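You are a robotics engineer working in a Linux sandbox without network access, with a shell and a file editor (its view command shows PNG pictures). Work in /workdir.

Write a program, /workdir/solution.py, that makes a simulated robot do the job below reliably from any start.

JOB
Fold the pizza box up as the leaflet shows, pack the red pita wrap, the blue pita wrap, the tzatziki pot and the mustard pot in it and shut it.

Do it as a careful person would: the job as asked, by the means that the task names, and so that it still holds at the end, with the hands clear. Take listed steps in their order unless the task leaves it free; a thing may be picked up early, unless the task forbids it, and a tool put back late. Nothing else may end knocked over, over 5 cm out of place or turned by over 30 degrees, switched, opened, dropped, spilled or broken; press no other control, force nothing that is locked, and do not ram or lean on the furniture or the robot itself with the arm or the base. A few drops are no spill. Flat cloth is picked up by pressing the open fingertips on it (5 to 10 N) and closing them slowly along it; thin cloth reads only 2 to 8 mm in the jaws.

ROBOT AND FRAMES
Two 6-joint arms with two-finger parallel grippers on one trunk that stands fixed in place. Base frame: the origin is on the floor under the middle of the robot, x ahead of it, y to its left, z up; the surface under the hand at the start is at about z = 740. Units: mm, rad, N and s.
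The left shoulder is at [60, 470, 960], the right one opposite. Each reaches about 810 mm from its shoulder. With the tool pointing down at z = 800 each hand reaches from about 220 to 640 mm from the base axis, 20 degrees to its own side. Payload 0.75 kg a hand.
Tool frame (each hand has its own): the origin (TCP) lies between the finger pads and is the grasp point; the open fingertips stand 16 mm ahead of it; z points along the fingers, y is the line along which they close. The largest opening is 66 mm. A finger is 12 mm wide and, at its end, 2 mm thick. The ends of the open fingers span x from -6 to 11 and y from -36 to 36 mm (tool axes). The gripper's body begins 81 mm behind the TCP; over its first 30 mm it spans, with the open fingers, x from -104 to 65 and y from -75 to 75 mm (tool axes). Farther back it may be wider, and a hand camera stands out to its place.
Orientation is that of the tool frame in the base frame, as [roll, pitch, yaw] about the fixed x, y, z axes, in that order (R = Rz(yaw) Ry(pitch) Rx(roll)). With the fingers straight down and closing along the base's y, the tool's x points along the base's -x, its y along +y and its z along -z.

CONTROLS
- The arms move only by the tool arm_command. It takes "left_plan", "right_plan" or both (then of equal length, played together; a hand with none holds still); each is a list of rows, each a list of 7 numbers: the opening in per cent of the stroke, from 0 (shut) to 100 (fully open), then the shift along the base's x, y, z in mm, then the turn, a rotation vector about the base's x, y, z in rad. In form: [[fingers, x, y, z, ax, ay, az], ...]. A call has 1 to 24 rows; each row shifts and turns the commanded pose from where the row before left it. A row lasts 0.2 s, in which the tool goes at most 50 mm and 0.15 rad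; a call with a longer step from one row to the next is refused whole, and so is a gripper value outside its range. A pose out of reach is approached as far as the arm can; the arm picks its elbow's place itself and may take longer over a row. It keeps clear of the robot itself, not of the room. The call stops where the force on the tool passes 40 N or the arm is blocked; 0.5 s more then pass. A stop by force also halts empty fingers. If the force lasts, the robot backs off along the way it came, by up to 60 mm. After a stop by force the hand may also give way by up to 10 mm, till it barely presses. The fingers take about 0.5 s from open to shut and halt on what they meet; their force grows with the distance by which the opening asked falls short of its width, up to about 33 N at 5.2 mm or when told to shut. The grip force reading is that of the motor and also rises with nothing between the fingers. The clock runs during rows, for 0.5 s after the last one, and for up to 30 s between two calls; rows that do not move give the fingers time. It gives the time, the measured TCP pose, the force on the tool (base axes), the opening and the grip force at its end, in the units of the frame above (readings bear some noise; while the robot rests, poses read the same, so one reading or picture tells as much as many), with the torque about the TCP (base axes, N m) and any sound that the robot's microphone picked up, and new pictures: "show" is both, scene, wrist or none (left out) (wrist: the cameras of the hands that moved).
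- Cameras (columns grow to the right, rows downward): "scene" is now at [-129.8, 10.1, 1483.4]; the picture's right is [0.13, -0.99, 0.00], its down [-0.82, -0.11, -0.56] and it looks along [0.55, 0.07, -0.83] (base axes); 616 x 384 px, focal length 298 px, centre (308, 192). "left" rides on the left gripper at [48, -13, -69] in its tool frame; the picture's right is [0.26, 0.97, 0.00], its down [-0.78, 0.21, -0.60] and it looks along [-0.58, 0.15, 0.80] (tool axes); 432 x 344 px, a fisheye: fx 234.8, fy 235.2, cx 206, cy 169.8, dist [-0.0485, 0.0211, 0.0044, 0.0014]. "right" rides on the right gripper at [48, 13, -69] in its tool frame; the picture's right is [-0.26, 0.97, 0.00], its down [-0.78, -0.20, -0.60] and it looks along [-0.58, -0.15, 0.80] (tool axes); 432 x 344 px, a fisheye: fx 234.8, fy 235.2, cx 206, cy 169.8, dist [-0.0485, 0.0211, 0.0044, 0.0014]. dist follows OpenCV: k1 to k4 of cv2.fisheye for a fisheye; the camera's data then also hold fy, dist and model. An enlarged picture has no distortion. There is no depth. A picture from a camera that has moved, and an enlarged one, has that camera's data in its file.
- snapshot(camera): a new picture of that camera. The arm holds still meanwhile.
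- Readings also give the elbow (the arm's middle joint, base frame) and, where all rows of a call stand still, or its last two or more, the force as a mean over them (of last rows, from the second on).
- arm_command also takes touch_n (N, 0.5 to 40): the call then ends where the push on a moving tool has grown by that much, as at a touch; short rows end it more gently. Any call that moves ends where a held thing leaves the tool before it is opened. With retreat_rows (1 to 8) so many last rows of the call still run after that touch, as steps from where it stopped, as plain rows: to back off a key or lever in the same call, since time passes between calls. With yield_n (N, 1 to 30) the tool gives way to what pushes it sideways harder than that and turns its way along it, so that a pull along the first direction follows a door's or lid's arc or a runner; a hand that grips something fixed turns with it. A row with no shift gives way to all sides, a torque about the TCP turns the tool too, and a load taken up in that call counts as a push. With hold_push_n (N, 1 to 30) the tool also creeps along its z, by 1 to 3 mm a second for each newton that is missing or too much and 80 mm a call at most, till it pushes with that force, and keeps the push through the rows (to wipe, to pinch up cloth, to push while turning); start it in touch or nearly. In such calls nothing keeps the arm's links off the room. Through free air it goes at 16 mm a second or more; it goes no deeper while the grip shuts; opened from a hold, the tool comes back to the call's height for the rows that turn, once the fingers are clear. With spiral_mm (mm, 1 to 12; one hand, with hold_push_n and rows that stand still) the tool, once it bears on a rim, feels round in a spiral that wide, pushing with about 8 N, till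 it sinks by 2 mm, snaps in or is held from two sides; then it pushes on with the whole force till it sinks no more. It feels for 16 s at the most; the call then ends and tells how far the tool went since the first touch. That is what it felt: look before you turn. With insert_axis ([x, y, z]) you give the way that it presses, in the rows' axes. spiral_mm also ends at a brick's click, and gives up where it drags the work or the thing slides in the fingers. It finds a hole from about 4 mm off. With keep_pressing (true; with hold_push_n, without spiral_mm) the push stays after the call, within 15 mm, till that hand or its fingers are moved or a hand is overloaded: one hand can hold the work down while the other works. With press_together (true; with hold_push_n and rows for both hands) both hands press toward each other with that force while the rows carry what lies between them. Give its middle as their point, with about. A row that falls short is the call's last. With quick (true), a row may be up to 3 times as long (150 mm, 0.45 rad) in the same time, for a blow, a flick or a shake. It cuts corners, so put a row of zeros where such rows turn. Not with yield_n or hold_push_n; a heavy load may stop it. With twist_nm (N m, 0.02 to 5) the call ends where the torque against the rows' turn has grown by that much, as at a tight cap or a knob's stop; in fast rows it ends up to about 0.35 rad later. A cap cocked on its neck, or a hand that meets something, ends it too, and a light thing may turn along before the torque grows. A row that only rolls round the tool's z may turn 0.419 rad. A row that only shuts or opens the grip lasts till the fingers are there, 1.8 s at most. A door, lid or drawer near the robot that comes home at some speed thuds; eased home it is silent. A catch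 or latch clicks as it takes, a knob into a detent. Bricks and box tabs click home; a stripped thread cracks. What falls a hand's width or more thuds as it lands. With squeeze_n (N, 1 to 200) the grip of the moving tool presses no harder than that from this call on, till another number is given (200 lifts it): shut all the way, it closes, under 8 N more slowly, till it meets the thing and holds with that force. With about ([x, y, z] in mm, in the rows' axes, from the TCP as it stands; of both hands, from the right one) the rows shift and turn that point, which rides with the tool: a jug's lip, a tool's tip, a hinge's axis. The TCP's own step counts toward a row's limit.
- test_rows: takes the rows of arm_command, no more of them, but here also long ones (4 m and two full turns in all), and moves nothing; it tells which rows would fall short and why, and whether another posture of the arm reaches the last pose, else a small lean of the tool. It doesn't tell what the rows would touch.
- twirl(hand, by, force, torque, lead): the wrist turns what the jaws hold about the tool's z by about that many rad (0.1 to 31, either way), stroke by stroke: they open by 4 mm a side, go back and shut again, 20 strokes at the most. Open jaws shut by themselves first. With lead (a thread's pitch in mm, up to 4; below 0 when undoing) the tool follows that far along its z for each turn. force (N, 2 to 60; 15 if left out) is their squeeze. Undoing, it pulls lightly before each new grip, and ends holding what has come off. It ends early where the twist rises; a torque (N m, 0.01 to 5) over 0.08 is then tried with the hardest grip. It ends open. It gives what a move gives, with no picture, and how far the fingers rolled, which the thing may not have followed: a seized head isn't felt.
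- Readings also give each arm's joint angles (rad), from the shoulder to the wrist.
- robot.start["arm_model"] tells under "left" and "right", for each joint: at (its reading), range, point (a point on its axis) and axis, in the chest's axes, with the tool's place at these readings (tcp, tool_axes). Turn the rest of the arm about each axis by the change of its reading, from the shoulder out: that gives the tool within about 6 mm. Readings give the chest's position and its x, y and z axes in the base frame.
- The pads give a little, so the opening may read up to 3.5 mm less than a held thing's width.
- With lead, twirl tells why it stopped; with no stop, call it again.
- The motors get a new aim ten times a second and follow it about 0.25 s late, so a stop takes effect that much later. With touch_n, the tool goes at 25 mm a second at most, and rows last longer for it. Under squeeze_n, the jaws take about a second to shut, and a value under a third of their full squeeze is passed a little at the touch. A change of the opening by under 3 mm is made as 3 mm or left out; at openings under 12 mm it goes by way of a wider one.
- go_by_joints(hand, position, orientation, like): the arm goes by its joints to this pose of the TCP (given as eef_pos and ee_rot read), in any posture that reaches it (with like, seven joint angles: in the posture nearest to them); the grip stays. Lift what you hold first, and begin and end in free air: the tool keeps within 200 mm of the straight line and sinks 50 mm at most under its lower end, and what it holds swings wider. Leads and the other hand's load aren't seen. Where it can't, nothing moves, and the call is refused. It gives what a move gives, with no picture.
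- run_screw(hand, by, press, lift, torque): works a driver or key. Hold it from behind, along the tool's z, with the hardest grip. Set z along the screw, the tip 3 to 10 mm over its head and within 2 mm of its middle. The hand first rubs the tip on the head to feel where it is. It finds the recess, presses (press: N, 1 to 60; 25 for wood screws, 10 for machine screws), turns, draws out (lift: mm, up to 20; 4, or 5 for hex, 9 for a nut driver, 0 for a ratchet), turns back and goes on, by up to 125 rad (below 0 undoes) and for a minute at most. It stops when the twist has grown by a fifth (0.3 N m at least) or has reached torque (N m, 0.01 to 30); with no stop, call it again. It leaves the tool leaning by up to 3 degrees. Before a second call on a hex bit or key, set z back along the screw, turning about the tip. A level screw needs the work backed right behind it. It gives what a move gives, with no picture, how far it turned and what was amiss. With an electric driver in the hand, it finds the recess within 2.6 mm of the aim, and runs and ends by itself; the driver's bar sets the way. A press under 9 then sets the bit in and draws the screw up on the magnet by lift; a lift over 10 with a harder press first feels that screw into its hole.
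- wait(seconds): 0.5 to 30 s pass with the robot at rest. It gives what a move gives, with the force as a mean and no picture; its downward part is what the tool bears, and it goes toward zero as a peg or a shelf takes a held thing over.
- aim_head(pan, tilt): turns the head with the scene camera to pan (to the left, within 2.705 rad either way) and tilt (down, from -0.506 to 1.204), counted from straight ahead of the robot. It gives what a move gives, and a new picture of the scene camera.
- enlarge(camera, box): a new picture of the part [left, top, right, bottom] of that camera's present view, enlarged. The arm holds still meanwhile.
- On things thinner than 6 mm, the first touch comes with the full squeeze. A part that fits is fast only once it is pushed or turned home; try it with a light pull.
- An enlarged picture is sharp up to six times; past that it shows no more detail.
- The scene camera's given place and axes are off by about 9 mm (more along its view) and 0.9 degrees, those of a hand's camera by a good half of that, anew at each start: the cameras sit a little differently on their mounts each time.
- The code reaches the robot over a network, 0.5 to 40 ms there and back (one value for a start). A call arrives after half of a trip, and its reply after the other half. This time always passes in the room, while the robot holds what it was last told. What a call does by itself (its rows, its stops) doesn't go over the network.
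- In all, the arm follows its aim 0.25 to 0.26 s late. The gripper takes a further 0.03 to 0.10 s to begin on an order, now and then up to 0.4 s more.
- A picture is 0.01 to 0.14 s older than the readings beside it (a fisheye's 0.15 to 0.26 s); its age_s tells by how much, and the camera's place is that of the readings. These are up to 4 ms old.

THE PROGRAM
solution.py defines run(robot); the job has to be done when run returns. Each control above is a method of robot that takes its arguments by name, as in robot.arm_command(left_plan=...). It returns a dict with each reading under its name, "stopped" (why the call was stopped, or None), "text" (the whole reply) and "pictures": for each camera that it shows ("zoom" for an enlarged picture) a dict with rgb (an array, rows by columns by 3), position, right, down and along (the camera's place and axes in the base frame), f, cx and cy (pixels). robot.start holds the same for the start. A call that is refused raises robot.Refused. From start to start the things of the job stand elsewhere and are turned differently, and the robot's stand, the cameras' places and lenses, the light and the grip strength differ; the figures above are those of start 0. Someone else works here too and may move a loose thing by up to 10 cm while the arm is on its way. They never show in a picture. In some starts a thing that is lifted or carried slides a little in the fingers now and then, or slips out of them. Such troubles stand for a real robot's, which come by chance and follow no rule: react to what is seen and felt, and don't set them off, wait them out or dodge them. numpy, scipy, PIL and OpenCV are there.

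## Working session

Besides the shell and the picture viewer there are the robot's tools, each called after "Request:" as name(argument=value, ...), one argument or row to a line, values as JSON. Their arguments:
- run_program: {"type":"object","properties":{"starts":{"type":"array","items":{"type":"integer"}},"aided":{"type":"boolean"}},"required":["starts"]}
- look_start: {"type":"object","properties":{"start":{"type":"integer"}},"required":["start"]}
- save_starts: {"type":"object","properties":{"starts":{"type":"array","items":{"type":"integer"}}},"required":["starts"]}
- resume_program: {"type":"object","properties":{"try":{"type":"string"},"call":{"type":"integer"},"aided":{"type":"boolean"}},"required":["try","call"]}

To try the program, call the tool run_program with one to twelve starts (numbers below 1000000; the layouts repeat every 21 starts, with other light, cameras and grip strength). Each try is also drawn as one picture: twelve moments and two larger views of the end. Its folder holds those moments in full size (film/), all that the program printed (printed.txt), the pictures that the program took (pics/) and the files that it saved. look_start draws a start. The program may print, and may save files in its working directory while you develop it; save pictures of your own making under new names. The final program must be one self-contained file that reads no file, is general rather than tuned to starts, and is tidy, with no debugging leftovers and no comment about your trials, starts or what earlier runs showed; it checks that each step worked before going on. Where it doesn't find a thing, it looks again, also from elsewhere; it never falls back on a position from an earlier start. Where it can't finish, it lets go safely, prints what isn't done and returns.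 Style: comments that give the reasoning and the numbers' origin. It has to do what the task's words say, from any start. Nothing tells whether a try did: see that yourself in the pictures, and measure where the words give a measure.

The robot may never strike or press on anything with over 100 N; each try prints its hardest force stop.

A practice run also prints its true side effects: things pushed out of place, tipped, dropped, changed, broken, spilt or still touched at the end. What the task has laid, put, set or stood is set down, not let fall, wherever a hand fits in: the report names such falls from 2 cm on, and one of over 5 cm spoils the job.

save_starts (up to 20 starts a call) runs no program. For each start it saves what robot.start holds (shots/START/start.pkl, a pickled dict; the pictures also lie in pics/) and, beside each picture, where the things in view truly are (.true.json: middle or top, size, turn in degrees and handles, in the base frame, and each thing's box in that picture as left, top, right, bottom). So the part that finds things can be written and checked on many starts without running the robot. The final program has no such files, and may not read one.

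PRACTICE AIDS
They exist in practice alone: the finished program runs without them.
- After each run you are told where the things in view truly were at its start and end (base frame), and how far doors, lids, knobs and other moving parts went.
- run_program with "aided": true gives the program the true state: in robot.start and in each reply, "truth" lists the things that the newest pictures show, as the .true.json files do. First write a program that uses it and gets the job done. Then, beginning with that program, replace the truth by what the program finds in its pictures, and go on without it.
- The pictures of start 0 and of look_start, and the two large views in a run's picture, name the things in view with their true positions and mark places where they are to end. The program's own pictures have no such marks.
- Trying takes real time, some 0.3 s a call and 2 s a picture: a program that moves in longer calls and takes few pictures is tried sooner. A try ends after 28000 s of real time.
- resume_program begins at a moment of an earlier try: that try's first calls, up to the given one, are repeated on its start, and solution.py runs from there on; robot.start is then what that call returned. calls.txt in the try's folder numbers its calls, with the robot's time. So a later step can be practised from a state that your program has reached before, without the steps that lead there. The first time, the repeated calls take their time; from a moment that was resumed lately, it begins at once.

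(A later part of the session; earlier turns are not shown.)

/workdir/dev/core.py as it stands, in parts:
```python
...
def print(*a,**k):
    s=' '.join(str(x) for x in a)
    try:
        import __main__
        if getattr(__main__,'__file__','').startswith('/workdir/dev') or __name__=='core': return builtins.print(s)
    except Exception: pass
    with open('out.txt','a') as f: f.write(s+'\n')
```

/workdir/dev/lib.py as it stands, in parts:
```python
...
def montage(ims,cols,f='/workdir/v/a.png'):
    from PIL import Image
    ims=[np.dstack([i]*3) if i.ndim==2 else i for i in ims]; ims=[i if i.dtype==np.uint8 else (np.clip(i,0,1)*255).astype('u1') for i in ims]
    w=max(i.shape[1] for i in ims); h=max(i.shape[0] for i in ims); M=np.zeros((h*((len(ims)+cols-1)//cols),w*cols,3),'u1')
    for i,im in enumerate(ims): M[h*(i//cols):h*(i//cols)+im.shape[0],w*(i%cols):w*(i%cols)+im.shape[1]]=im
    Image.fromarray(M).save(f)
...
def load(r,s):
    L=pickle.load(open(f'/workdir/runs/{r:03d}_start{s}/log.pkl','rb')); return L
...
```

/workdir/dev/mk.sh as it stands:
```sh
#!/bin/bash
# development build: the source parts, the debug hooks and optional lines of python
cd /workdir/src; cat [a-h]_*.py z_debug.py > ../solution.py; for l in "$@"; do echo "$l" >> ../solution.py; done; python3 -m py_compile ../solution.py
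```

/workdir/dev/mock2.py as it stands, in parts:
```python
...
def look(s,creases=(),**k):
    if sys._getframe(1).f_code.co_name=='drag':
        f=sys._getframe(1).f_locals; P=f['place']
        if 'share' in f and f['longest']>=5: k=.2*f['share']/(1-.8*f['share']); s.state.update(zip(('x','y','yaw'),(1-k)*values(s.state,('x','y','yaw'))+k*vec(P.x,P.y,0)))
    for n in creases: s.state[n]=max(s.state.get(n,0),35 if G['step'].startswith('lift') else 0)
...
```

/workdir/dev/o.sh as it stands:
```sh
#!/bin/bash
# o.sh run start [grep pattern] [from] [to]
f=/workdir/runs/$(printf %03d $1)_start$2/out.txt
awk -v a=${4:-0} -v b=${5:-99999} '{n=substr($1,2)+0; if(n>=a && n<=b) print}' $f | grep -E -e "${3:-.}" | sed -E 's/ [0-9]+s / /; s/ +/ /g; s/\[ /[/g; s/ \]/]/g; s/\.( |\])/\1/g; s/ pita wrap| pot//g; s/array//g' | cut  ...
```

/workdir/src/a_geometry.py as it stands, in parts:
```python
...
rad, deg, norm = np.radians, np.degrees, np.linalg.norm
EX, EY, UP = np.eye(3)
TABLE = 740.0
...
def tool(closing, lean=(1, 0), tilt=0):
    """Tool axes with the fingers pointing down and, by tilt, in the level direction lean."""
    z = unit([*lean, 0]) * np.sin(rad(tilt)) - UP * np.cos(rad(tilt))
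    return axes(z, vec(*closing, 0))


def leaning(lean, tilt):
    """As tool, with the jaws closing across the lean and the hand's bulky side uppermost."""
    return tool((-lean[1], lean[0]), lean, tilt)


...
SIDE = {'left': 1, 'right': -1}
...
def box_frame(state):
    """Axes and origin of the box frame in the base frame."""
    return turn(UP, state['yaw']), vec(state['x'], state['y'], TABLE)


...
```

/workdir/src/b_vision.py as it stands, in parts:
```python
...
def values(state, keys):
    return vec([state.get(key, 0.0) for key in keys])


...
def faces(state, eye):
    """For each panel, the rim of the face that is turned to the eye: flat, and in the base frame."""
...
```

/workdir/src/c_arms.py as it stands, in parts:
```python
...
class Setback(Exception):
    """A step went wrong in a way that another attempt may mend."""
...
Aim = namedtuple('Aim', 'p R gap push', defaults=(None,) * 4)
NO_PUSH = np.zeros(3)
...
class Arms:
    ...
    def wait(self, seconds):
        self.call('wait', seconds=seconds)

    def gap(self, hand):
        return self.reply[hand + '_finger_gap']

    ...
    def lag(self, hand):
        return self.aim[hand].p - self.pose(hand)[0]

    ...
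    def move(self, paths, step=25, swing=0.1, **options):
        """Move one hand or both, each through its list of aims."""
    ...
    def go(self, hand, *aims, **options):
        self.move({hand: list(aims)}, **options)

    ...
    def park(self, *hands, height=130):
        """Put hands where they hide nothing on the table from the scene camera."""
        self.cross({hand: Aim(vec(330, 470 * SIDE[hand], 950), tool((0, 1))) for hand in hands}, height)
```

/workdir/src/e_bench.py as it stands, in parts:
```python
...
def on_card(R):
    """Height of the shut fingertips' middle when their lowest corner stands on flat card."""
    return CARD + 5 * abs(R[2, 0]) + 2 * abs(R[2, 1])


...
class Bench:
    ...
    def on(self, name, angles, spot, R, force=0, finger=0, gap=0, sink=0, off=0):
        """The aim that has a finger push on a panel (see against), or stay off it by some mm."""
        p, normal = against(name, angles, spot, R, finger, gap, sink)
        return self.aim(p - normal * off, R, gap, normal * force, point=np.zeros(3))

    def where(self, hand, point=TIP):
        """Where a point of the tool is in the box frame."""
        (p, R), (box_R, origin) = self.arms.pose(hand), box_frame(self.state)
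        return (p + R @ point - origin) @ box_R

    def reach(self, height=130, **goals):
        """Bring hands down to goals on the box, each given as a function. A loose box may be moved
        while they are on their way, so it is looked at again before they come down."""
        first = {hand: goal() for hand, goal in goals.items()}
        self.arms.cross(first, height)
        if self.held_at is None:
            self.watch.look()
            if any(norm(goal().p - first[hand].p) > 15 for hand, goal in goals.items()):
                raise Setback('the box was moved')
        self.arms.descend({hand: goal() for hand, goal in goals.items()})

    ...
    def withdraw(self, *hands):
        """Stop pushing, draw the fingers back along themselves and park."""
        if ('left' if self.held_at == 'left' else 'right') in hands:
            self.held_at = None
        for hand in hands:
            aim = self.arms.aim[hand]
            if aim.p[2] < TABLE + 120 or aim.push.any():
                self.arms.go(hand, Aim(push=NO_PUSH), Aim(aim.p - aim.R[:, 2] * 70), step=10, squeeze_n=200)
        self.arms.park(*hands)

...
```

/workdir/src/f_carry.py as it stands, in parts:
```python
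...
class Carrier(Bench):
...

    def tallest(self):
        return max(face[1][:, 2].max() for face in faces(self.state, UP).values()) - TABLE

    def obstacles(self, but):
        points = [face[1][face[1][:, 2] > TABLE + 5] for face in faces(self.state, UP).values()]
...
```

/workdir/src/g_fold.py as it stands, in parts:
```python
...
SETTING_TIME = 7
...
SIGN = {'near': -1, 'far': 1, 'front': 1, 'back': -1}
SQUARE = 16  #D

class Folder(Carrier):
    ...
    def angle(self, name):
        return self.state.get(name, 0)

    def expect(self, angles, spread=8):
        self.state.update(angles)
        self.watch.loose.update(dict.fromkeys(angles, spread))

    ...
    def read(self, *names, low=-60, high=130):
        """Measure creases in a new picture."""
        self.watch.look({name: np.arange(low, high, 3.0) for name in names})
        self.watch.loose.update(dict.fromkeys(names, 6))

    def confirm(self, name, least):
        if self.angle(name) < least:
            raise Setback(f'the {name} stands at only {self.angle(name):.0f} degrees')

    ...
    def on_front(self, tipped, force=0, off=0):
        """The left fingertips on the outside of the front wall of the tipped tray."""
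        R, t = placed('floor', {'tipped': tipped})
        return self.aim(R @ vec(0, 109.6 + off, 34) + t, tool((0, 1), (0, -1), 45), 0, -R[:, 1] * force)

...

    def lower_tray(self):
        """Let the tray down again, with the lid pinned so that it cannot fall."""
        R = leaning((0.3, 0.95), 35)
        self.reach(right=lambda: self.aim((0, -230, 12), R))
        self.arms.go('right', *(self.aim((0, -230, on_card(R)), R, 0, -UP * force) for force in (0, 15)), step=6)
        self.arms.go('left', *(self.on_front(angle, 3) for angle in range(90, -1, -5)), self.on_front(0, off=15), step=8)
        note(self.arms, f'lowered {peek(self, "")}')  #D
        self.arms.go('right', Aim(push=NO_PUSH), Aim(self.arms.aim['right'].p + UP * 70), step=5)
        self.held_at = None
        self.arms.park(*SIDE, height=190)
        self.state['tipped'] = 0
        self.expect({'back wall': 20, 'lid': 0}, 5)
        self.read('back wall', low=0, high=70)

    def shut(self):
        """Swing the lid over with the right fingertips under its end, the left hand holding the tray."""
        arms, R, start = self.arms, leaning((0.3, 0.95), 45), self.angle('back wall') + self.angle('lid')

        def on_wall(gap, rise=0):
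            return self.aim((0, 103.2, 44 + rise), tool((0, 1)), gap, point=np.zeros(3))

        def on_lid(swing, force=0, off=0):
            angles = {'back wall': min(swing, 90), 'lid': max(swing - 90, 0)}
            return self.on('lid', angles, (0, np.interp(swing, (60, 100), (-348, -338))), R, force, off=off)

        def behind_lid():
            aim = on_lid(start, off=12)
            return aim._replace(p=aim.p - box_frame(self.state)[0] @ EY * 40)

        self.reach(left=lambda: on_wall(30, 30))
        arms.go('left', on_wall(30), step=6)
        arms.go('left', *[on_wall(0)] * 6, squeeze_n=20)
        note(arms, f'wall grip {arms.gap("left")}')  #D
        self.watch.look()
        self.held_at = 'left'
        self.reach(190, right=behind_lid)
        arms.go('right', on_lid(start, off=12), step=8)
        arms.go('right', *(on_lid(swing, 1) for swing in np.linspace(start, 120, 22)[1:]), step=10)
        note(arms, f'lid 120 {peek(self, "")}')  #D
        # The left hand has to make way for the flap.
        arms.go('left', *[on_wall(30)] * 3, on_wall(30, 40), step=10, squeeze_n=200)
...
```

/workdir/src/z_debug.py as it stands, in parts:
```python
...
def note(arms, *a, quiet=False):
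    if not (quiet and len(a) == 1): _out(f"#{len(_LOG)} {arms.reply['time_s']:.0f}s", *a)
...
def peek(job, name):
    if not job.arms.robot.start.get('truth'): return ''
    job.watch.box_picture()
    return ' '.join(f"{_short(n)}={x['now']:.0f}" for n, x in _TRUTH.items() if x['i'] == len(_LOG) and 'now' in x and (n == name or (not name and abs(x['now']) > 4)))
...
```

View /workdir/v/a.png

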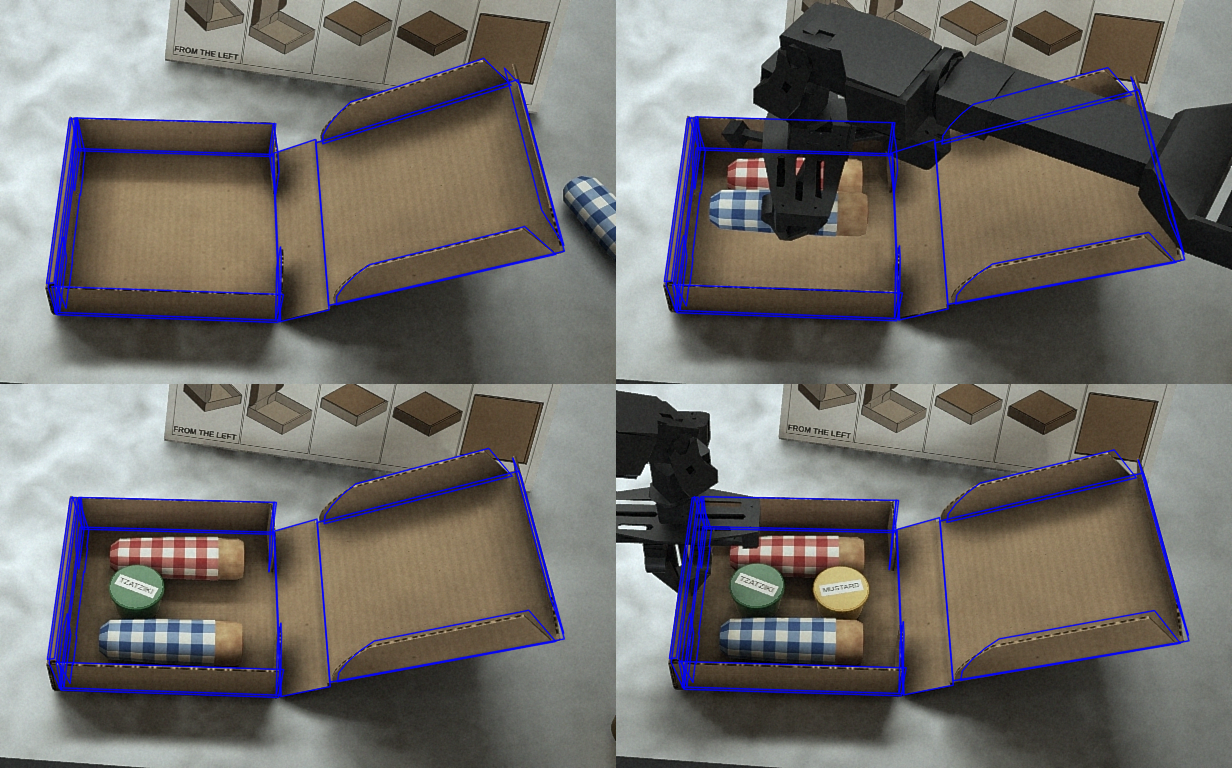

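```bash
cd /workdir && python3 - <<'E'
p='src/g_fold.py'; s=open(p).read()
a=s.index("    def lower_tray(")
s=s[:a]+'''    def lower_tray(self):
        """Let the tray down again, with the lid pinned so that it cannot fall."""
        def on_lid(tilt, force=0, angle=0):
            R = leaning((0.3, 0.95), tilt)
            return self.aim((0, -106.5 - 95 * np.cos(rad(angle)), on_card(R) + 95 * np.sin(rad(angle))), R, 0, -UP * force)

        arms = self.arms
        if self.angle('tipped'):
            self.reach(right=lambda: on_lid(35, angle=5))
            arms.go('right', on_lid(35), on_lid(35, 15), step=6)
            arms.go('left', *(self.on_front(angle, 3) for angle in range(90, -1, -5)), self.on_front(0, off=15), step=8)
            self.held_at, self.state['tipped'] = None, 0
            self.expect({'back wall': 35, 'lid': 0}, 5)
            note(arms, f'lowered {peek(self, "")}')  #D
            # The lid rises after the fingers, and its flap would catch a leaning hand.
            arms.go('right', *(on_lid(tilt, 6) for tilt in range(35, -1, -5)),
                    *(on_lid(0, 0, angle) for angle in range(0, 50, 5)), step=5)
        arms.park(*SIDE, height=self.tallest() + 45)
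        self.read('back wall', low=0, high=70)

    def on_lid(self, swing, force=0, off=0):
        """The right fingertips on the outside of the lid, near its end. The swing is the sum of the
        back wall's angle and the lid's: 180 degrees when shut."""
        angles = {'back wall': min(swing, 90), 'lid': max(swing - 90, 0)}
        spot = 0, np.interp(swing, (60, 100), (-348, -338))
        return self.on('lid', angles, spot, leaning((0.3, 0.95), 45), force, off=off)

    def swing_lid(self, start, end, force=2, step=5):
        self.arms.go('right', *(self.on_lid(swing, force) for swing in [*np.arange(start, end, 4), end]), step=step)
        note(self.arms, f'lid {end} {self.arms.lag("right")} {peek(self, "")}')  #D

    def tuck_flap(self):
        """Lower the lid through the last degrees with a left fingertip pressing the flap in."""
        def on_flap(swing, flap):
            return self.on('lid flap', {'back wall': 90, 'lid': swing - 90, 'lid flap': flap}, (0, -382), leaning((0, -1), 55))

        self.arms.go('right', self.on_lid(163), step=4)
        self.reach(left=lambda: on_flap(163, 60))
        self.arms.go('left', on_flap(163, 85), on_flap(163, 108), step=3)
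        note(self.arms, f'tuck {self.arms.lag("left")} {peek(self, "")}')  #D
        self.arms.move({'left': [on_flap(swing, 108) for swing in range(164, 172)],
                        'right': [self.on_lid(swing, 3) for swing in range(164, 172)]}, step=3)
        note(self.arms, f'tucked {self.arms.lag("left")} {peek(self, "")}')  #D
        self.withdraw('left')

    def shut(self):
        """Swing the lid over with the right fingertips. The left hand holds the tray by its front
        wall till the lid is past upright, and then makes way for the flap."""
        arms = self.arms

        def on_wall(gap, rise=0):
            return self.aim((0, 103.2, 44 + rise), tool((0, 1)), gap, point=np.zeros(3))

        def behind_lid():
            aim = self.on_lid(start, off=15)
            return aim._replace(p=aim.p - box_frame(self.state)[0] @ EY * 40 * (start < 90))

        self.read('back wall', 'lid', low=-3, high=94)
        start = self.angle('back wall') + self.angle('lid')
        if start < 110:
            self.reach(left=lambda: on_wall(30, 30))
            arms.go('left', on_wall(30), step=6)
            arms.go('left', *[on_wall(0)] * 6, squeeze_n=20)
            note(arms, f'wall grip {arms.gap("left")}')  #D
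            self.watch.look()
            self.held_at = 'left'
        self.reach(self.tallest() + 45, right=behind_lid)
        arms.go('right', self.on_lid(start, off=15), step=8)
        if start < 110:
            self.swing_lid(start, 120, 1, 10)
            arms.go('left', *[on_wall(30)] * 3, on_wall(30, 40), step=10, squeeze_n=200)
            arms.park('left')
        self.held_at = 'right'
        self.expect({'back wall': 80, 'lid': 60})
        self.swing_lid(max(start, 120), 171)
        # A flap that stands too straight lands on the front wall and holds the lid 10 mm higher.
        if arms.lag('right')[2] < -4.5 or TUCK:
            self.tuck_flap()
        self.swing_lid(171, 174)
        if arms.lag('right')[2] < -10:
            raise Setback('the flap does not go in')
        self.swing_lid(174, 180, step=4)
        arms.go('right', *[self.on_lid(180, 6)] * 3, *[self.on_lid(180, 12)] * 3)
        note(arms, f'lid pressed {self.where("right")} {peek(self, "")}')  #D
        arms.wait(SETTING_TIME)
        arms.go('right', self.on_lid(180), self.on_lid(170), self.on_lid(160), step=3)
        self.held_at = None
        arms.park('right', height=210)
        self.expect({'back wall': 90, 'lid': 90, 'near wing': 90, 'far wing': 90, 'lid flap': 90}, 2)
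        arms.wait(10)
        self.read('lid', low=30, high=96)
        angles(arms, 'END')  #D
        self.confirm('lid', 84)
'''
s=s.replace("SQUARE = 16  #D","SQUARE = 16; TUCK = False  #D")
open(p,'w').write(s)
p='src/e_bench.py'; s=open(p).read()
s=s.replace('''        """Stop pushing, draw the fingers back along themselves and park."""''','''        """Let go, draw the fingers back along themselves and park."""''')
s=s.replace('''                self.arms.go(hand, Aim(push=NO_PUSH), Aim(aim.p - aim.R[:, 2] * 70), step=10, squeeze_n=200)
        self.arms.park(*hands)''','''                opening = [Aim(gap=self.arms.gap(hand) + 12)] * 3 * bool(self.arms.gap(hand) > aim.gap + 2)
                self.arms.go(hand, Aim(push=NO_PUSH), *opening, Aim(aim.p - aim.R[:, 2] * 70), step=10, squeeze_n=200)
        self.arms.park(*hands, height=130 if self.state.get('tipped') else max(130, self.tallest() + 45))''')
s=s.replace('''    def reach(self''','''    def tallest(self):
        return max(face[1][:, 2].max() for face in faces(self.state, UP).values()) - TABLE

    def reach(self''')
open(p,'w').write(s)
p='src/f_carry.py'; s=open(p).read()
s=s.replace('''    def tallest(self):
        return max(face[1][:, 2].max() for face in faces(self.state, UP).values()) - TABLE

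''','')
open(p,'w').write(s)
E
bash dev/mk.sh "RESUME=('066_start0',648); TUCK=True"
```

```text
(no output)
```

Request:
resume_program(
  try="066_start0",
  call=648,
  aided=true,
)

```text
start 0: the program ran to its end; ended at 1583 s after 239 calls; force stops 0; side effects: none; picture: runs/067_start0/film.png
truly, at the start (base frame, mm): pizza box middle [401.0, 93.0, 741.0], turned 143.0 degrees; red pita wrap middle [251.0, 479.0, 757.0], turned -18.0 degrees; pizza box inside top [400.0, 91.0, 743.0], turned 143.0 degrees; blue pita wrap middle [415.0, -390.0, 757.0], turned 120.0 degrees; tzatziki pot middle [436.0, 506.0, 756.0], turned -3.0 degrees; mustard pot middle [263.0, -275.0, 756.0], turned -131.0 degrees; pizza box inner wall middle [514.0, 241.0, 741.0], turned to 0.0 degrees (shut 90.0, open 0.0); pizza box wall top middle [497.0, 219.0, 741.0], turned to 0.0 degrees (shut 90.0, open 0.0); pizza box right front ear middle [381.0, 274.0, 741.0], turned to 0.0 degrees (shut 90.0, open 0.0); pizza box back wall middle [322.0, -12.0, 741.0], turned to -0.0 degrees (shut 90.0, open 0.0); pizza box front wall middle [481.0, 197.0, 741.0], turned to -0.0 degrees (shut 90.0, open 0.0); pizza box left back ear middle [423.0, -88.0, 741.0], turned to 0.0 degrees (shut 90.0, open 0.0); pizza box lid middle [246.0, -113.0, 741.0], turned to -0.0 degrees (shut 90.0, open 0.0); pizza box left lid wing middle [337.0, -186.0, 741.0], turned to 0.0 degrees (shut 90.0, open 0.0); pizza box left side middle [502.0, 16.0, 741.0], turned to 0.0 degrees (shut 90.0, open 0.0); pizza box right back ear middle [222.0, 64.0, 741.0], turned to 0.0 degrees (shut 90.0, open 0.0)
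truly, at the end (base frame, mm): pizza box middle [402.0, 87.0, 741.0], turned -179.0 degrees; red pita wrap middle [457.0, 85.0, 760.0], turned -177.0 degrees; blue pita wrap middle [348.0, 77.0, 760.0], turned -179.0 degrees; tzatziki pot middle [399.0, 127.0, 759.0], turned 81.0 degrees; pizza box wall top middle [400.0, 191.0, 791.0], turned to 80.9 degrees (shut 90.0, open 0.0); pizza box lid flap middle [401.0, 156.0, 874.0], turned to 102.3 degrees (shut 90.0, open 0.0); pizza box front wall middle [400.0, 194.0, 766.0], turned to 89.5 degrees (shut 90.0, open 0.0); pizza box inner wall middle [400.0, 187.0, 768.0], turned to 98.2 degrees (shut 90.0, open 0.0); pizza box right lid wing middle [307.0, 74.0, 827.0], turned to 94.1 degrees (shut 90.0, open 0.0); pizza box right side middle [300.0, 85.0, 766.0], turned to 89.7 degrees (shut 90.0, open 0.0); pizza box lid middle [402.0, 63.0, 842.0], turned to 66.1 degrees (shut 90.0, open 0.0)
truly, parts that move: pizza box inner wall turns from 90 (shut) to 0 (open) degrees: 0 at the start, 0 to 99.2 on the way, 98.2 at the end; pizza box wall top turns from 90 (shut) to 0 (open) degrees: 0 at the start, 0 to 81.3 on the way, 80.9 at the end; pizza box right front ear turns from 90 (shut) to 0 (open) degrees: 0 at the start, 0 to 89.6 on the way, 89.6 at the end; pizza box back wall turns from 90 (shut) to 0 (open) degrees: -0 at the start, -0 to 91.4 on the way, 85.5 at the end; pizza box front wall turns from 90 (shut) to 0 (open) degrees: -0 at the start, -0 to 90.6 on the way, 89.5 at the end; pizza box left back ear turns from 90 (shut) to 0 (open) degrees: 0 at the start, 0 to 113.3 on the way, 90 at the end; pizza box lid turns from 90 (shut) to 0 (open) degrees: -0 at the start, -3.2 to 94.4 on the way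, 66.1 at the end; pizza box left lid wing turns from 90 (shut) to 0 (open) degrees: 0 at the start, 0 to 155.7 on the way, 90.3 at the end
shut the lid: the lid stands at only 61 degrees
shut the lid: the lid stands at only 62 degrees
shut the lid: the lid stands at only 62 degrees
shut the lid: the lid stands at only 62 degrees
Not done: shut the lid
```

```bash
cd /workdir && dev/o.sh 67 0 | grep -v 'grip [345]' | head -62; grep -n -i "shut\|clos" dev/box.py dev/f1.py | head -20
```

```text
#648 == lower the tray
#651 landed ('right', ([-0.2, -2.3, -1.9]))
#656 lowered Fwall=90 Wtop=81 Nwing=96 Bwall=24 Fwing=91 NBear=86 FBear=87 Iwall=98 NFear=90
#660 look! [409.6 95.1 0.4] q=0.84 [7.6 -4.9 -0.6] Bwall=22
#660 == pack the red
#661 look [408.8 95.1 0.5] q=0.83 [6.8 -4.9 -0.5]
#663 find red [259.2 480.6 72.2] 1.0 err [8.2 1.6] 0 z=757.0 tilt=0
#666 wrist red left (10, -10) 129.3 [1.5 -3.2 -1.2] 0.9 err [9.7 -1.6] -1 z=757.0 tilt=0
#674 look [408.8 95.1 0.4] q=0.79 [6.8 -4.9 -0.6]
#677 landed ('left', ([1.9, -2 , 2.2]))
#682 look [409.1 95 0.4] q=0.81 [7.1 -5 -0.6]
#684 find red [465.1 91.6 271.4] 1.0 err [8.1 -4.4] -1 z=760.0 tilt=0
#684 == pack the blue
#685 look [408.9 95.1 0.4] q=0.83 [6.9 -4.9 -0.6]
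#687 find blue [418.8 -393.3 209.1] 1.0 err [3.8 -3.3] -1 z=757.0 tilt=0
#690 wrist blue right (-25, -5) 98.9 [6.1 2.6 0.5] 0.8 err [9.9 -0.7] -0 z=757.0 tilt=0
#697 look [409.1 95 0.4] q=0.68 [7.1 -5 -0.6]
#705 look [409.5 94.8 0.4] q=0.87 [7.5 -5.2 -0.6] Fwing=82/91
#707 find blue [360.2 86.2 271.4] 0.8 err [12.2 -1.8] 1 z=760.0 tilt=0
#707 == pack the tzatziki
#708 look [409.7 94.6 0.5] q=0.88 [7.7 -5.4 -0.5] Fwing=81/91 Nwing=106/96
#710 find tzatziki [447.5 550.5 7.2] 1.0 err [7.5 -1.5] 0 z=756.0 tilt=0
#713 wrist tzatziki left (0, 0) 221.7 [1.2 -0.4 2.6] 1.0 err [8.7 -2] 0 z=756.0 tilt=0
#721 look [409.7 94.9 0.3] q=0.86 [7.7 -5.1 -0.7]
#729 look [409.6 94.8 0.4] q=0.87 [7.6 -5.2 -0.6] Fwing=81/91 Nwing=112/96
#731 find tzatziki [410.7 134 6.4] 1.0 err [10.7 -3] 0 z=759.0 tilt=0
#731 == pack the mustard
#732 look [409.4 94.7 0.4] q=0.87 [7.4 -5.3 -0.6] Fwing=81/91 Nwing=114/96
#734 find mustard [290.6 -394.3 17.8] 1.0 err [2.6 -3.3] 0 z=756.0 tilt=0
#737 wrist mustard right (-30, 0) 163.9 [0.4 1.7 -7.6] 1.0 err [3 -1.6] 0 z=756.0 tilt=0
#745 look [410.1 94.4 0.4] q=0.78 [8.1 -5.6 -0.6] Nwing=117/96
#753 look [409.5 94.6 0.5] q=0.87 [7.5 -5.4 -0.5] Fwing=81/91 Nwing=120/96
#755 find mustard [414.6 46.9 3.8] 1.0 err [11.6 -3.1] 0 z=759.0 tilt=0
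#755 == shut the lid
#756 look! [409.5 94.8 0.4] q=0.86 [7.5 -5.2 -0.6] Bwall=13 lid=-0/-3 Fwing=81/91 Nwing=123/96
#758 look [409.5 94.7 0.4] q=0.85 [7.5 -5.3 -0.6] Nwing=125/96
#762 wall grip 8.6
#763 look [409.9 91.3 0.4] q=0.82 [6.9 -4.7 -0.6] Nwing=126/96
#771 lid 120 [-1.6 3.4 1.2] Fwall=90 Wtop=81 Nside=90 Fside=90 lid=29 Nwing=96 Bwall=90 Fwing=91 Lflap=103 Iwall=99
#776 lid 171 [-1.5 2.6 4.5] Fwall=90 Wtop=81 Nside=90 Fside=90 lid=83 Nwing=96 Bwall=90 Fwing=91 Lflap=102 Iwall=98
#782 tuck [-1.2 -1.2 -1] Fwall=90 Wtop=81 Nside=90 Fside=90 lid=75 Nwing=96 Bwall=88 Fwing=91 Lflap=107 Iwall=98
#784 tucked [-1.6 -1.5 -0.2] Fwall=90 Wtop=81 Nside=90 Fside=90 lid=87 Nwing=95 Bwall=87 Fwing=91 Lflap=108 Iwall=98
#788 lid 174 [-0.4 3.3 5.1] Fwall=90 Wtop=81 Nside=90 Fside=90 lid=89 Nwing=95 Bwall=88 Fwing=91 Lflap=102 Iwall=98
#790 lid 180 [-1.4 2 3.2] Fwall=90 Wtop=81 Nside=90 Fside=90 lid=92 Nwing=95 Bwall=90 Fwing=91 NBear=90 Lflap=102 Iwall=98
#792 lid pressed [1.2 73.7 52.1] Fwall=90 Wtop=81 Nside=90 Fside=90 lid=92 Nwing=95 Bwall=90 Fwing=91 NBear=90 Lflap=102 Iwall=98
#797 look! [407.9 88.4 0.7] q=0.90 [5.9 -6.6 -0.3] lid=61/64 Lflap=90/102
#797 END Fwall=90 Wtop=81 Nside=90 lid=64 Nwing=95 Fwing=91 Lflap=102 Iwall=98
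#797 SETBACK shut the lid the lid stands at only 61 degrees
#798 == shut the lid
#799 look! [407.5 87.9 0.7] q=0.87 [5.5 -7.1 -0.3] Bwall=86 lid=60/64 Lflap=90/102
#801 look [408.3 88.3 0.7] q=0.72 [6.3 -6.7 -0.3] Lflap=90/102
#806 lid 171 [0.1 3.3 7.3] Fwall=90 Wtop=81 Nside=90 Fside=90 lid=87 Nwing=95 Bwall=87 Fwing=91 Lflap=102 Iwall=98
#812 tuck [-0.4 -1.6 -0.4] Fwall=90 Wtop=81 Nside=90 Fside=90 lid=78 Nwing=95 Bwall=86 Fwing=91 Lflap=106 Iwall=98
#814 tucked [-2 -2.3 -0.4] Fwall=90 Wtop=81 Nside=90 Fside=90 lid=88 Nwing=95 Bwall=87 Fwing=91 Lflap=107 Iwall=98
#818 lid 174 [0.4 2.6 7.3] Fwall=90 Wtop=81 Nside=90 Fside=90 lid=90 Nwing=95 Bwall=87 Fwing=91 Lflap=102 Iwall=98
#820 lid 180 [-0.8 1.5 3.4] Fwall=90 Wtop=81 Nside=90 Fside=90 lid=94 Nwing=95 Bwall=88 Fwing=91 NBear=90 Lflap=102 Iwall=98
#822 lid pressed [0.3 73.7 51.9] Fwall=90 Wtop=81 Nside=90 Fside=90 lid=94 Nwing=95 Bwall=88 Fwing=91 NBear=90 Lflap=102 Iwall=98
#827 look! [407.8 83.8 0.8] q=0.91 [5.8 -8.2 -0.2] lid=62/66 Lflap=90/102
#827 END Fwall=90 Wtop=81 Nside=90 lid=66 Nwing=94 Fwing=90 Lflap=102 Iwall=98
#827 SETBACK shut the lid the lid stands at only 62 degrees
#828 == shut the lid
#829 look! [407.5 84.3 0.8] q=0.92 [5.5 -7.7 -0.2] Bwall=87 lid=61/66 Lflap=90/102
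dev/box.py:22:    """points on the edges of the shut pair of fingers (k=0) or of one finger, in tool axes"""
dev/f1.py:73:        shut=(G-22)/.66; slid=tip(1)@o-L
dev/f1.py:75:            Q=lambda f,gp=G,F=N,grip=shut,Fr=Fr:P(f,gp,0,F,grip,Fr,slid)
dev/f1.py:230:    def close(s,b0):
```

```bash
cd /workdir && sed -n '225,262p' dev/f1.py | cut -c1-260; tail -n 14 runs/059_start4/printed.txt | cut -c1-330; ls runs/059_start4
```

```text
        g.move(step=10,show='wrist',**{h:(c+UPV*40,R0,0)}); print('up',g.r[h+'_finger_gap'],g.pose(h)[0]-g.des[h][0],g.force(h))
        s.travel(zs=(880,930)[h=='right'],**{h:(to+UPV*50,R1,0)}); g.move(step=6,show='wrist',**{h:(to,R1,0)}); w=g.r[h+'_finger_gap']; print('down',w,g.pose(h)[0]-to,g.force(h))
        g.move(step=10,**{h:[(to,R1,min(100,(w+9)/.66))]*3+[(to+UPV*70,R1,None)]}); s.park(h,zs=(880,930)[h=='right']); s.look(); print(g.truth[name]['centre'],to,g.truth[name]['yaw'])
    def wall(s,gap,back=0):
        R=tool((1,0),0,y=(0,1)); return s.W(A(0,103.2,44)-R[:,2]*back,R,gap/.66,pt=np.zeros(3))
    def close(s,b0):
        g=s.g; h='right'; R=tool((.3,.95),45,x=(-.3,-.95))
        s.travel(left=s.wall(30,30)); g.move(step=6,left=s.wall(30)); g.move(squeeze_n=20,left=[s.wall(0)]*6); s.rep('grip','left')
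        def P(t,F=0,off=0):
            ang={'back wall':min(t,90),'lid':max(0,t-90)}; Rp,p=place('lid',ang); pts=(finger()-TIP)@R.T
            tip=Rp@A(0,-360+np.interp(t,(60,100),(12,22)),0)+p; f=(pts+tip-p)@Rp; m=f[:,1]>-361
            return s.W(tip-Rp[:,2]*(f[m,2].max()+off),R,0,Rp[:,2]*F)
        p=P(b0,0,12); p0=(p[0]+s.Rb@A(0,-40,0),*p[1:]); s.travel(zs=900,right=p0); g.move(step=8,show='wrist',right=p); s.rep('under',h)
        for a,b in ((b0,60),(60,90),(90,120)):
            g.move(step=10,show='wrist',right=[P(t,1) for t in np.linspace(a,b,8)[1:]]); s.rep('lid',h); s.g.zoom(s.c+A(0,-50,100),90)
        g.move(squeeze_n=200,left=[s.wall(30)]*3); g.move(step=10,left=[s.wall(30,40)]); s.park('left')
        for a,b in ((120,145),(145,162),(162,172),(172,180)):
            g.move(step=5,show='wrist',right=[P(t,2) for t in np.linspace(a,b,6)[1:]]); s.rep('lid',h); s.g.zoom(s.c+A(0,0,60),70); g.angles()
        for F in (6,12):
            g.move(show='wrist',right=[P(180,F)]*3); s.rep('press',h)
        s.wait(7); g.move(step=3,show='wrist',right=[P(180,0),P(170),P(160)]); s.rep('off',h); s.lift(h,100); s.park(h,zs=950)
        for i in range(3): s.g.zoom(s.c+A(0,0,60),70); g.angles(); s.wait(20)
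    def park(s,*hs,zs=870):
        s.travel(zs,**{h:(A(330,470*SIDE[h],950),tool((1,0),0,x=(-1,0)),0) for h in hs or SIDE})
def run(robot):
    g=Rig(robot,OFF4); j=Job(g)
    try: job(g,j)
    finally: g.save()
calls.txt
film
film.png
log.pkl
out.txt
pics
printed.txt
solution.py
```

```bash
cd /workdir && tail -n 22 runs/059_start4/out.txt | cut -c1-300; python3 - <<'E'
import pickle
L=pickle.load(open('/workdir/runs/067_start0/log.pkl','rb'))
for i in (792,794,795,796,797):
    print(i,L[i-1]['name'],{x['name'][10:]:x.get('now',x['centre']) for x in L[i-1]['r'].get('truth') or [] if 'box' in x['name']}, L[i-1]['r'].get('heard'))
print([x for x in L[796]['r']['truth'] if x['name']=='pizza box lid'])
E
```

```text
down 49.4 [-1.6  1.2  1. ] [2.  1.4 1.1]
[352.0, 7.0, 759.0] [359.6   6.2 764.2] 56.0
 | Fwall=89 Iwall=91 LLwing=84 lid=-3 Lflap=102 RFear=90 RLwing=92 Wtop=88 | box ([402.0, 30.0, 741.0], -174.0, 0)
grip #51 tip=[ -2.5 104.1  25.6] F=[ 0.8 -0.8  9. ] gap=8.6 | Bwall=18 Fwall=90 Iwall=92 LBear=87 Lside=90 Lflap=102 RBear=86 RFear=90 Rside=89 Wtop=88 | box ([402.0, 30.0, 741.0], -174.0, 0)
under #54 tip=[   3.1 -350.5   60.6] F=[ 3.7 -7.1 -1.8] gap=0.0 | Fwall=90 Iwall=92 LBear=87 LLwing=84 Lside=90 lid=-3 Lflap=102 RLwing=92 Rside=89 Wtop=88 | box ([403.0, 31.0, 741.0], -174.0, 0)
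lid #55 tip=[   0.5 -234.9  208.3] F=[ 0.5 -0.9 -3.4] gap=0.0 | Fwall=90 Iwall=92 LBear=87 LLwing=84 Lside=90 lid=3 Lflap=102 RLwing=92 Rside=89 Wtop=88 | box ([403.0, 31.0, 741.0], -174.0, 0)
lid #57 tip=[   0.3 -113.7  235.9] F=[-4.  -4.3 -0.4] gap=0.0 | Bwall=84 Fwall=90 Iwall=92 LLwing=84 Lside=90 lid=7 Lflap=102 RLwing=92 Rside=89 Wtop=88 | box ([403.0, 31.0, 741.0], -174.0, 0)
lid #59 tip=[  1.8 -21.1 211.4] F=[-3.7 -5.8  0. ] gap=0.0 | Bwall=90 Fwall=90 Iwall=92 LLwing=84 Lside=90 lid=28 Lflap=102 RLwing=92 Rside=89 Wtop=88 | box ([403.0, 31.0, 741.0], -174.0, 0)
lid #65 tip=[  0.6  39.4 157.4] F=[-4.  -5.9  2.3] gap=0.0 | Bwall=90 Fwall=89 Iwall=92 LLwing=88 Lside=90 lid=54 Lflap=102 RLwing=92 Rside=89 Wtop=87 | box ([403.0, 31.0, 741.0], -174.0, 0)
 | Bwall=90 Fwall=89 Iwall=92 LLwing=88 Lside=90 lid=54 Lflap=102 RLwing=92 Rside=89 Wtop=87 | box ([403.0, 31.0, 741.0], -174.0, 0)
lid #67 tip=[  0.   63.7 108.6] F=[-4.4 -4.8  3.2] gap=0.0 | Bwall=90 Fwall=89 Iwall=92 LLwing=88 Lside=90 lid=72 Lflap=102 RLwing=92 Rside=89 Wtop=87 | box ([403.0, 31.0, 741.0], -174.0, 0)
 | Bwall=90 Fwall=89 Iwall=92 LLwing=88 Lside=90 lid=72 Lflap=102 RLwing=92 Rside=89 Wtop=87 | box ([403.0, 31.0, 741.0], -174.0, 0)
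lid #69 tip=[ 0.3 70.6 78.3] F=[-4.7 -4.2  2.1] gap=0.0 | Bwall=90 Fwall=89 Iwall=92 LLwing=88 Lside=90 lid=82 Lflap=102 RLwing=92 Rside=89 Wtop=87 | box ([403.0, 31.0, 741.0], -174.0, 0)
 | Bwall=90 Fwall=89 Iwall=92 LLwing=88 Lside=90 lid=82 Lflap=102 RLwing=92 Rside=89 Wtop=87 | box ([403.0, 31.0, 741.0], -174.0, 0)
lid #71 tip=[ 0.9 73.  54.1] F=[-4.6 -5.2  3.7] gap=0.0 | Bwall=90 Fwall=89 Iwall=92 LLwing=88 Lside=90 lid=91 Lflap=102 RLwing=92 Rside=89 Wtop=87 | box ([403.0, 31.0, 741.0], -174.0, 0)
 | Bwall=90 Fwall=89 Iwall=92 LLwing=88 Lside=90 lid=91 Lflap=102 RLwing=92 Rside=89 Wtop=87 | box ([403.0, 31.0, 741.0], -174.0, 0)
press #73 tip=[ 1.2 72.1 52.2] F=[0.4 0.1 0.7] gap=0.0 | Bwall=90 Fwall=89 Iwall=92 LLwing=88 Lside=90 lid=91 Lflap=102 RLwing=92 Rside=89 Wtop=87 | box ([403.0, 31.0, 741.0], -174.0, 0)
press #74 tip=[-0.1 71.2 50.7] F=[1.5 1.8 5.5] gap=0.0 | Bwall=90 Fwall=89 Iwall=92 LLwing=88 Lside=90 lid=92 Lflap=102 RLwing=92 Rside=89 Wtop=87 | box ([403.0, 31.0, 741.0], -174.0, 0)
off #76 tip=[  2.2  63.8 118.5] F=[ 5.8  5.1 -1.9] gap=0.0 | Fwall=89 Iwall=92 LLwing=88 Lside=90 lid=92 Lflap=102 RFear=90 RLwing=92 Rside=89 Wtop=87 | box ([403.0, 31.0, 741.0], -174.0, 0)
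 | Bwall=90 Fwall=89 Iwall=92 Lflap=102 RBear=90 RFear=90 Wtop=87 | box ([403.0, 31.0, 741.0], -174.0, 0)
 | Bwall=90 Fwall=89 Iwall=92 Lflap=102 RBear=90 RFear=90 Wtop=87 | box ([403.0, 31.0, 741.0], -174.0, 0)
 | Bwall=90 Fwall=89 Iwall=92 Lflap=102 RBear=90 RFear=90 Wtop=87 | box ([403.0, 31.0, 741.0], -174.0, 0)Traceback (most recent call last):
  File "<stdin>", line 4, in <module>
KeyError: 'centre'
```

```bash
cd /workdir && python3 - <<'E'
exec(open('/workdir/dev/lib.py').read())
L=load(67,0)
# the leaflet from the table picture
ims=[L[n-1]['r']['pictures']['zoom']['rgb'] for n in (792,797)]
montage(ims,2)
E
ls v | head -30
```

```text
a.png
leaf.png
m0.png
m1.png
```

View /workdir/v/a.png

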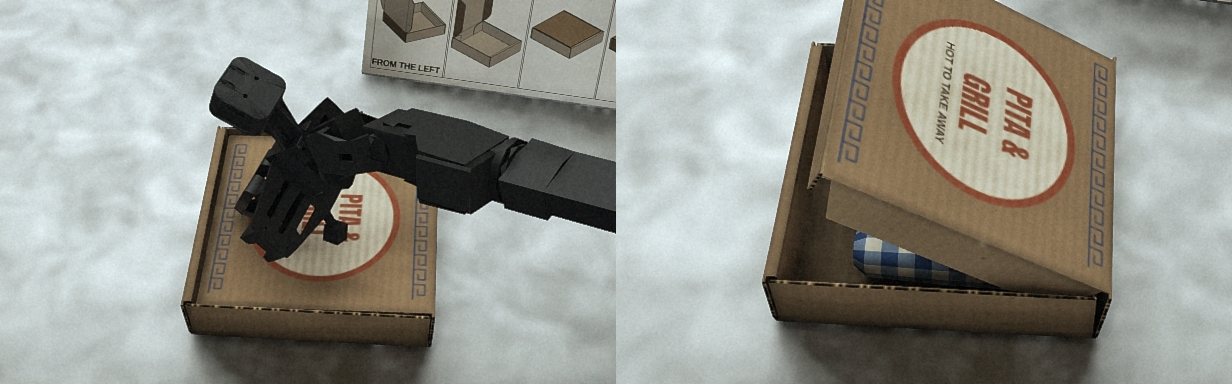

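View /workdir/v/leaf.png

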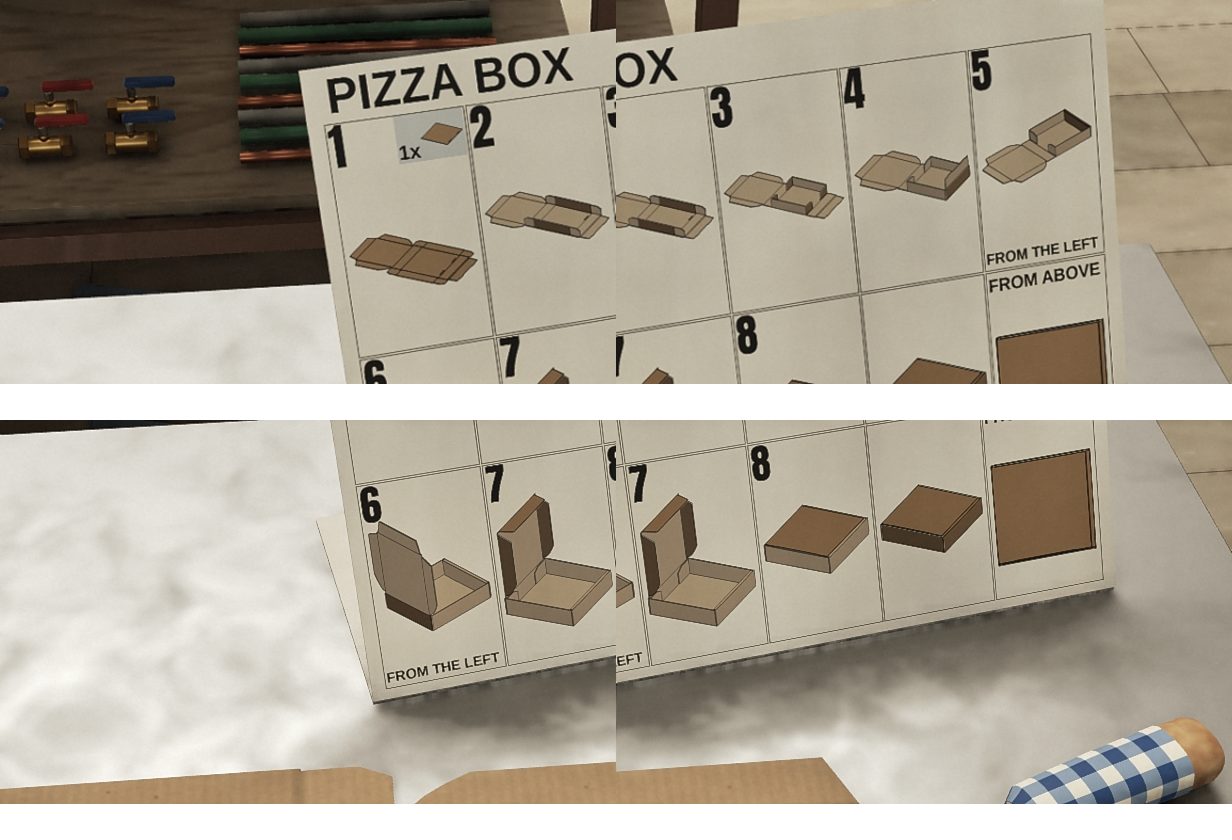

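```bash
cd /workdir && dev/o.sh 62 0 . 353 522 | cut -c1-200
```

```text
#353 look! [397.9 138.1 0.2] q=0.86 [6.9 -3.9 -0.8] FBear=84
#353 == lift the front wall
#355 look [397.8 138.1 0.2] q=0.86 [6.8 -3.9 -0.8]
#357 look [397.7 138.1 0.2] q=0.86 [6.7 -3.9 -0.8]
#376 pry wall top wrist=[0.8 -0.1 0.1] q=1.0 zo=0.1 zi=2.6 out=6.7 6.9/-0.1 -1.6/0.2 -1.6/0.2 | seat d=8 g=61.1 -0.0/0.1 [22: g=56.1 d=5] | seat d=4 g=54.1 [38: g=52.1 d=4]
#379 look! [398 132.5 0.1] q=0.86 [6 -3.5 -0.9] Wtop=9/11
#381 look [398 132.6 0.1] q=0.85 [6 -3.4 -0.9]
#383 landed ('left', ([2.4, -0.6, 0.9]))
#401 pry wall top wrist=[1.4 -0.1 0.1] q=1.0 zo=0.2 zi=2.6 out=8.0 4.7/-0.1 1.4/-0.2 -2.3/-0.2 | seat d=10 g=61.4 -0.1/0.2 [22: g=53.8 d=4] | seat d=3 g=51.5 [38: g=50.2 d=4]
#404 look! [399.5 125.2 -0.1] q=0.85 [6.5 -3.8 -0.1] Wtop=17/17
#404 == raise the front wall
#405 look [399.6 125.1 -0.1] q=0.86 [6.6 -3.9 -0.1]
#407 look [399.7 125.1 -0] q=0.85 [6.7 -3.9 -0]
#409 find red [259.2 480.5 72.3] 1.0 err [8.2 1.5] 0 z=757.0 tilt=0
#410 find blue [418.8 -393.3 208.9] 1.0 err [3.8 -3.3] -1 z=757.0 tilt=0
#411 find tzatziki [447 550 6.9] 1.0 err [7 -2] 0 z=756.0 tilt=0
#412 find mustard [291.2 -394.5 10.6] 1.0 err [3.2 -3.5] 0 z=756.0 tilt=0
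#414 look [399.4 125.2 -0.1] q=0.85 [6.4 -3.8 -0.1]
#416 landed ('right', ([2.5, 1.7, 2.9]))
#417 drag (([-0 , 30.8, 3.6]), ([0., -0., -1])) (([28.7, -250.4, 4.6]), ([0., 0., -1]))
#418 leg (([5.5, 20.8]), ([1.3, -2.6, 0.9]), ([2.2, -5.6, 9.9])) (([6 , 20.9]), ([2.4, -2 , -0.1]), ([-1.6, -4.3, 2.9]))
#419 look [404.1 148.7 -0.2] q=0.90 [6.1 -3.3 -0.2]
#422 look [404.4 149.1 -0.2] q=0.86 [6.4 -3.9 -0.2]
#425 look [404.3 149.1 -0.2] q=0.83 [6.3 -3.9 -0.2]
#427 landed ('right', ([-0.1, -3.2, -4.7]))
#429 look [403.7 148.4 -0.3] q=0.85 [5.7 -3.6 -0.3]
#448 front grip 2.0 Iwall=8
#451 front raised 1.7 [1.2 -6.3 6.7] Fwall=87
#456 look! [400.8 146.8 0.3] q=0.82 [4.8 -3.2 -0.7] Fwall=52/49 Wtop=2/15
#456 == roll the front wall over
#463 rolled [-0.9 -1 -2.7] NFear=90 Iwall=48 Wtop=97 Nside=90 Fwall=88 NBear=86 Fside=90 FBear=88 FFear=90
#464 MARK pinch_home
#466 pinch 8.2 [1.9 104.6 11.8] NFear=90 Iwall=110 Wtop=70 Nside=90 Fwall=90 NBear=86 Fside=90 FBear=88 FFear=90
#469 light 8.9 [1.5 104.7 11.8] NFear=90 Iwall=110 Wtop=70 Nside=90 Fwall=90 NBear=86 Fside=90 FBear=88 FFear=90
#470 HEARD click, click
#471 rubbed 8.9 [0.6 104.8 3.9] NFear=90 Iwall=99 Wtop=81 Nside=90 Fwall=90 NBear=86 Fside=90 FBear=88 FFear=90
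#473 opened 45.9 [-1 109.2 7.1] NFear=90 Iwall=98 Wtop=81 Nside=90 Fwall=90 NBear=86 Fside=90 FBear=88 FFear=90
#479 look [402.9 144.8 0.3] q=0.73 [6.9 -3.2 -0.7] Wtop=90/81
#479 == latch the tabs
#481 look [402.2 144.8 0.3] q=0.74 [6.2 -3.2 -0.7] Wtop=90/81
#485 == fold the back wall
#486 look [401.8 144.8 0.4] q=0.79 [5.8 -3.2 -0.6] Wtop=90/81
#488 look [401.8 144.9 0.3] q=0.80 [5.8 -3.1 -0.7] Wtop=90/81
#490 find red [259.1 480.5 72.2] 1.0 err [8.1 1.5] 0 z=757.0 tilt=0
#491 find blue [418.8 -393.3 209.1] 1.0 err [3.8 -3.3] -1 z=757.0 tilt=0
#492 find tzatziki [447.1 550.1 6.7] 1.0 err [7.1 -1.9] 0 z=756.0 tilt=0
#493 find mustard [291.3 -394.6 -3.3] 1.0 err [3.3 -3.6] 0 z=756.0 tilt=0
#495 look [401.6 144.9 0.3] q=0.78 [5.6 -3.1 -0.7] Wtop=90/81
#497 landed ('left', ([1.4, -0.4, 2.1])) ('right', ([3.1, 3.5, 3.3]))
#498 drag (([-0.1, 31.3, 3.4]), ([0., -0., -1])) (([30 , -248.4, 5.4]), ([0., 0., -1]))
#499 leg (([11.6, -64.9]), ([2.4, 0.6, 0]), ([-4.3, 3.9, 0.6])) (([10 , -65.1]), ([-0.2, 0.7, 0.8]), ([3.6, 5.2, 10.1]))
#500 look [409.8 104.4 0.2] q=0.74 [5.8 -3.6 -0.8] Wtop=90/81
#501 leg (([3.3, -24.4]), ([1.4, -1.1, 0.6]), ([-4 , 4.4, 0.9])) (([2.3, -24.5]), ([0.9, -0.2, 0.9]), ([1 , 4.6, 8.4]))
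#502 look [414.7 83.6 -0.4] q=0.79 [5.7 -3.4 -0.4] Wtop=90/81
#505 look [414.2 82.4 -0.3] q=0.77 [5.2 -3.6 -0.3] Wtop=90/81
#507 look [413.2 82.5 -0.3] q=0.86 [4.2 -3.5 -0.3] Wtop=90/81
#509 landed ('right', ([0.9, -3.3, -1.6]))
#511 look [412.6 81.2 -0.4] q=0.84 [4.6 -3.8 -0.4]
#522 look! [412.8 79 -0.6] q=0.79 tipped=87
#522 == lift the near wing
```

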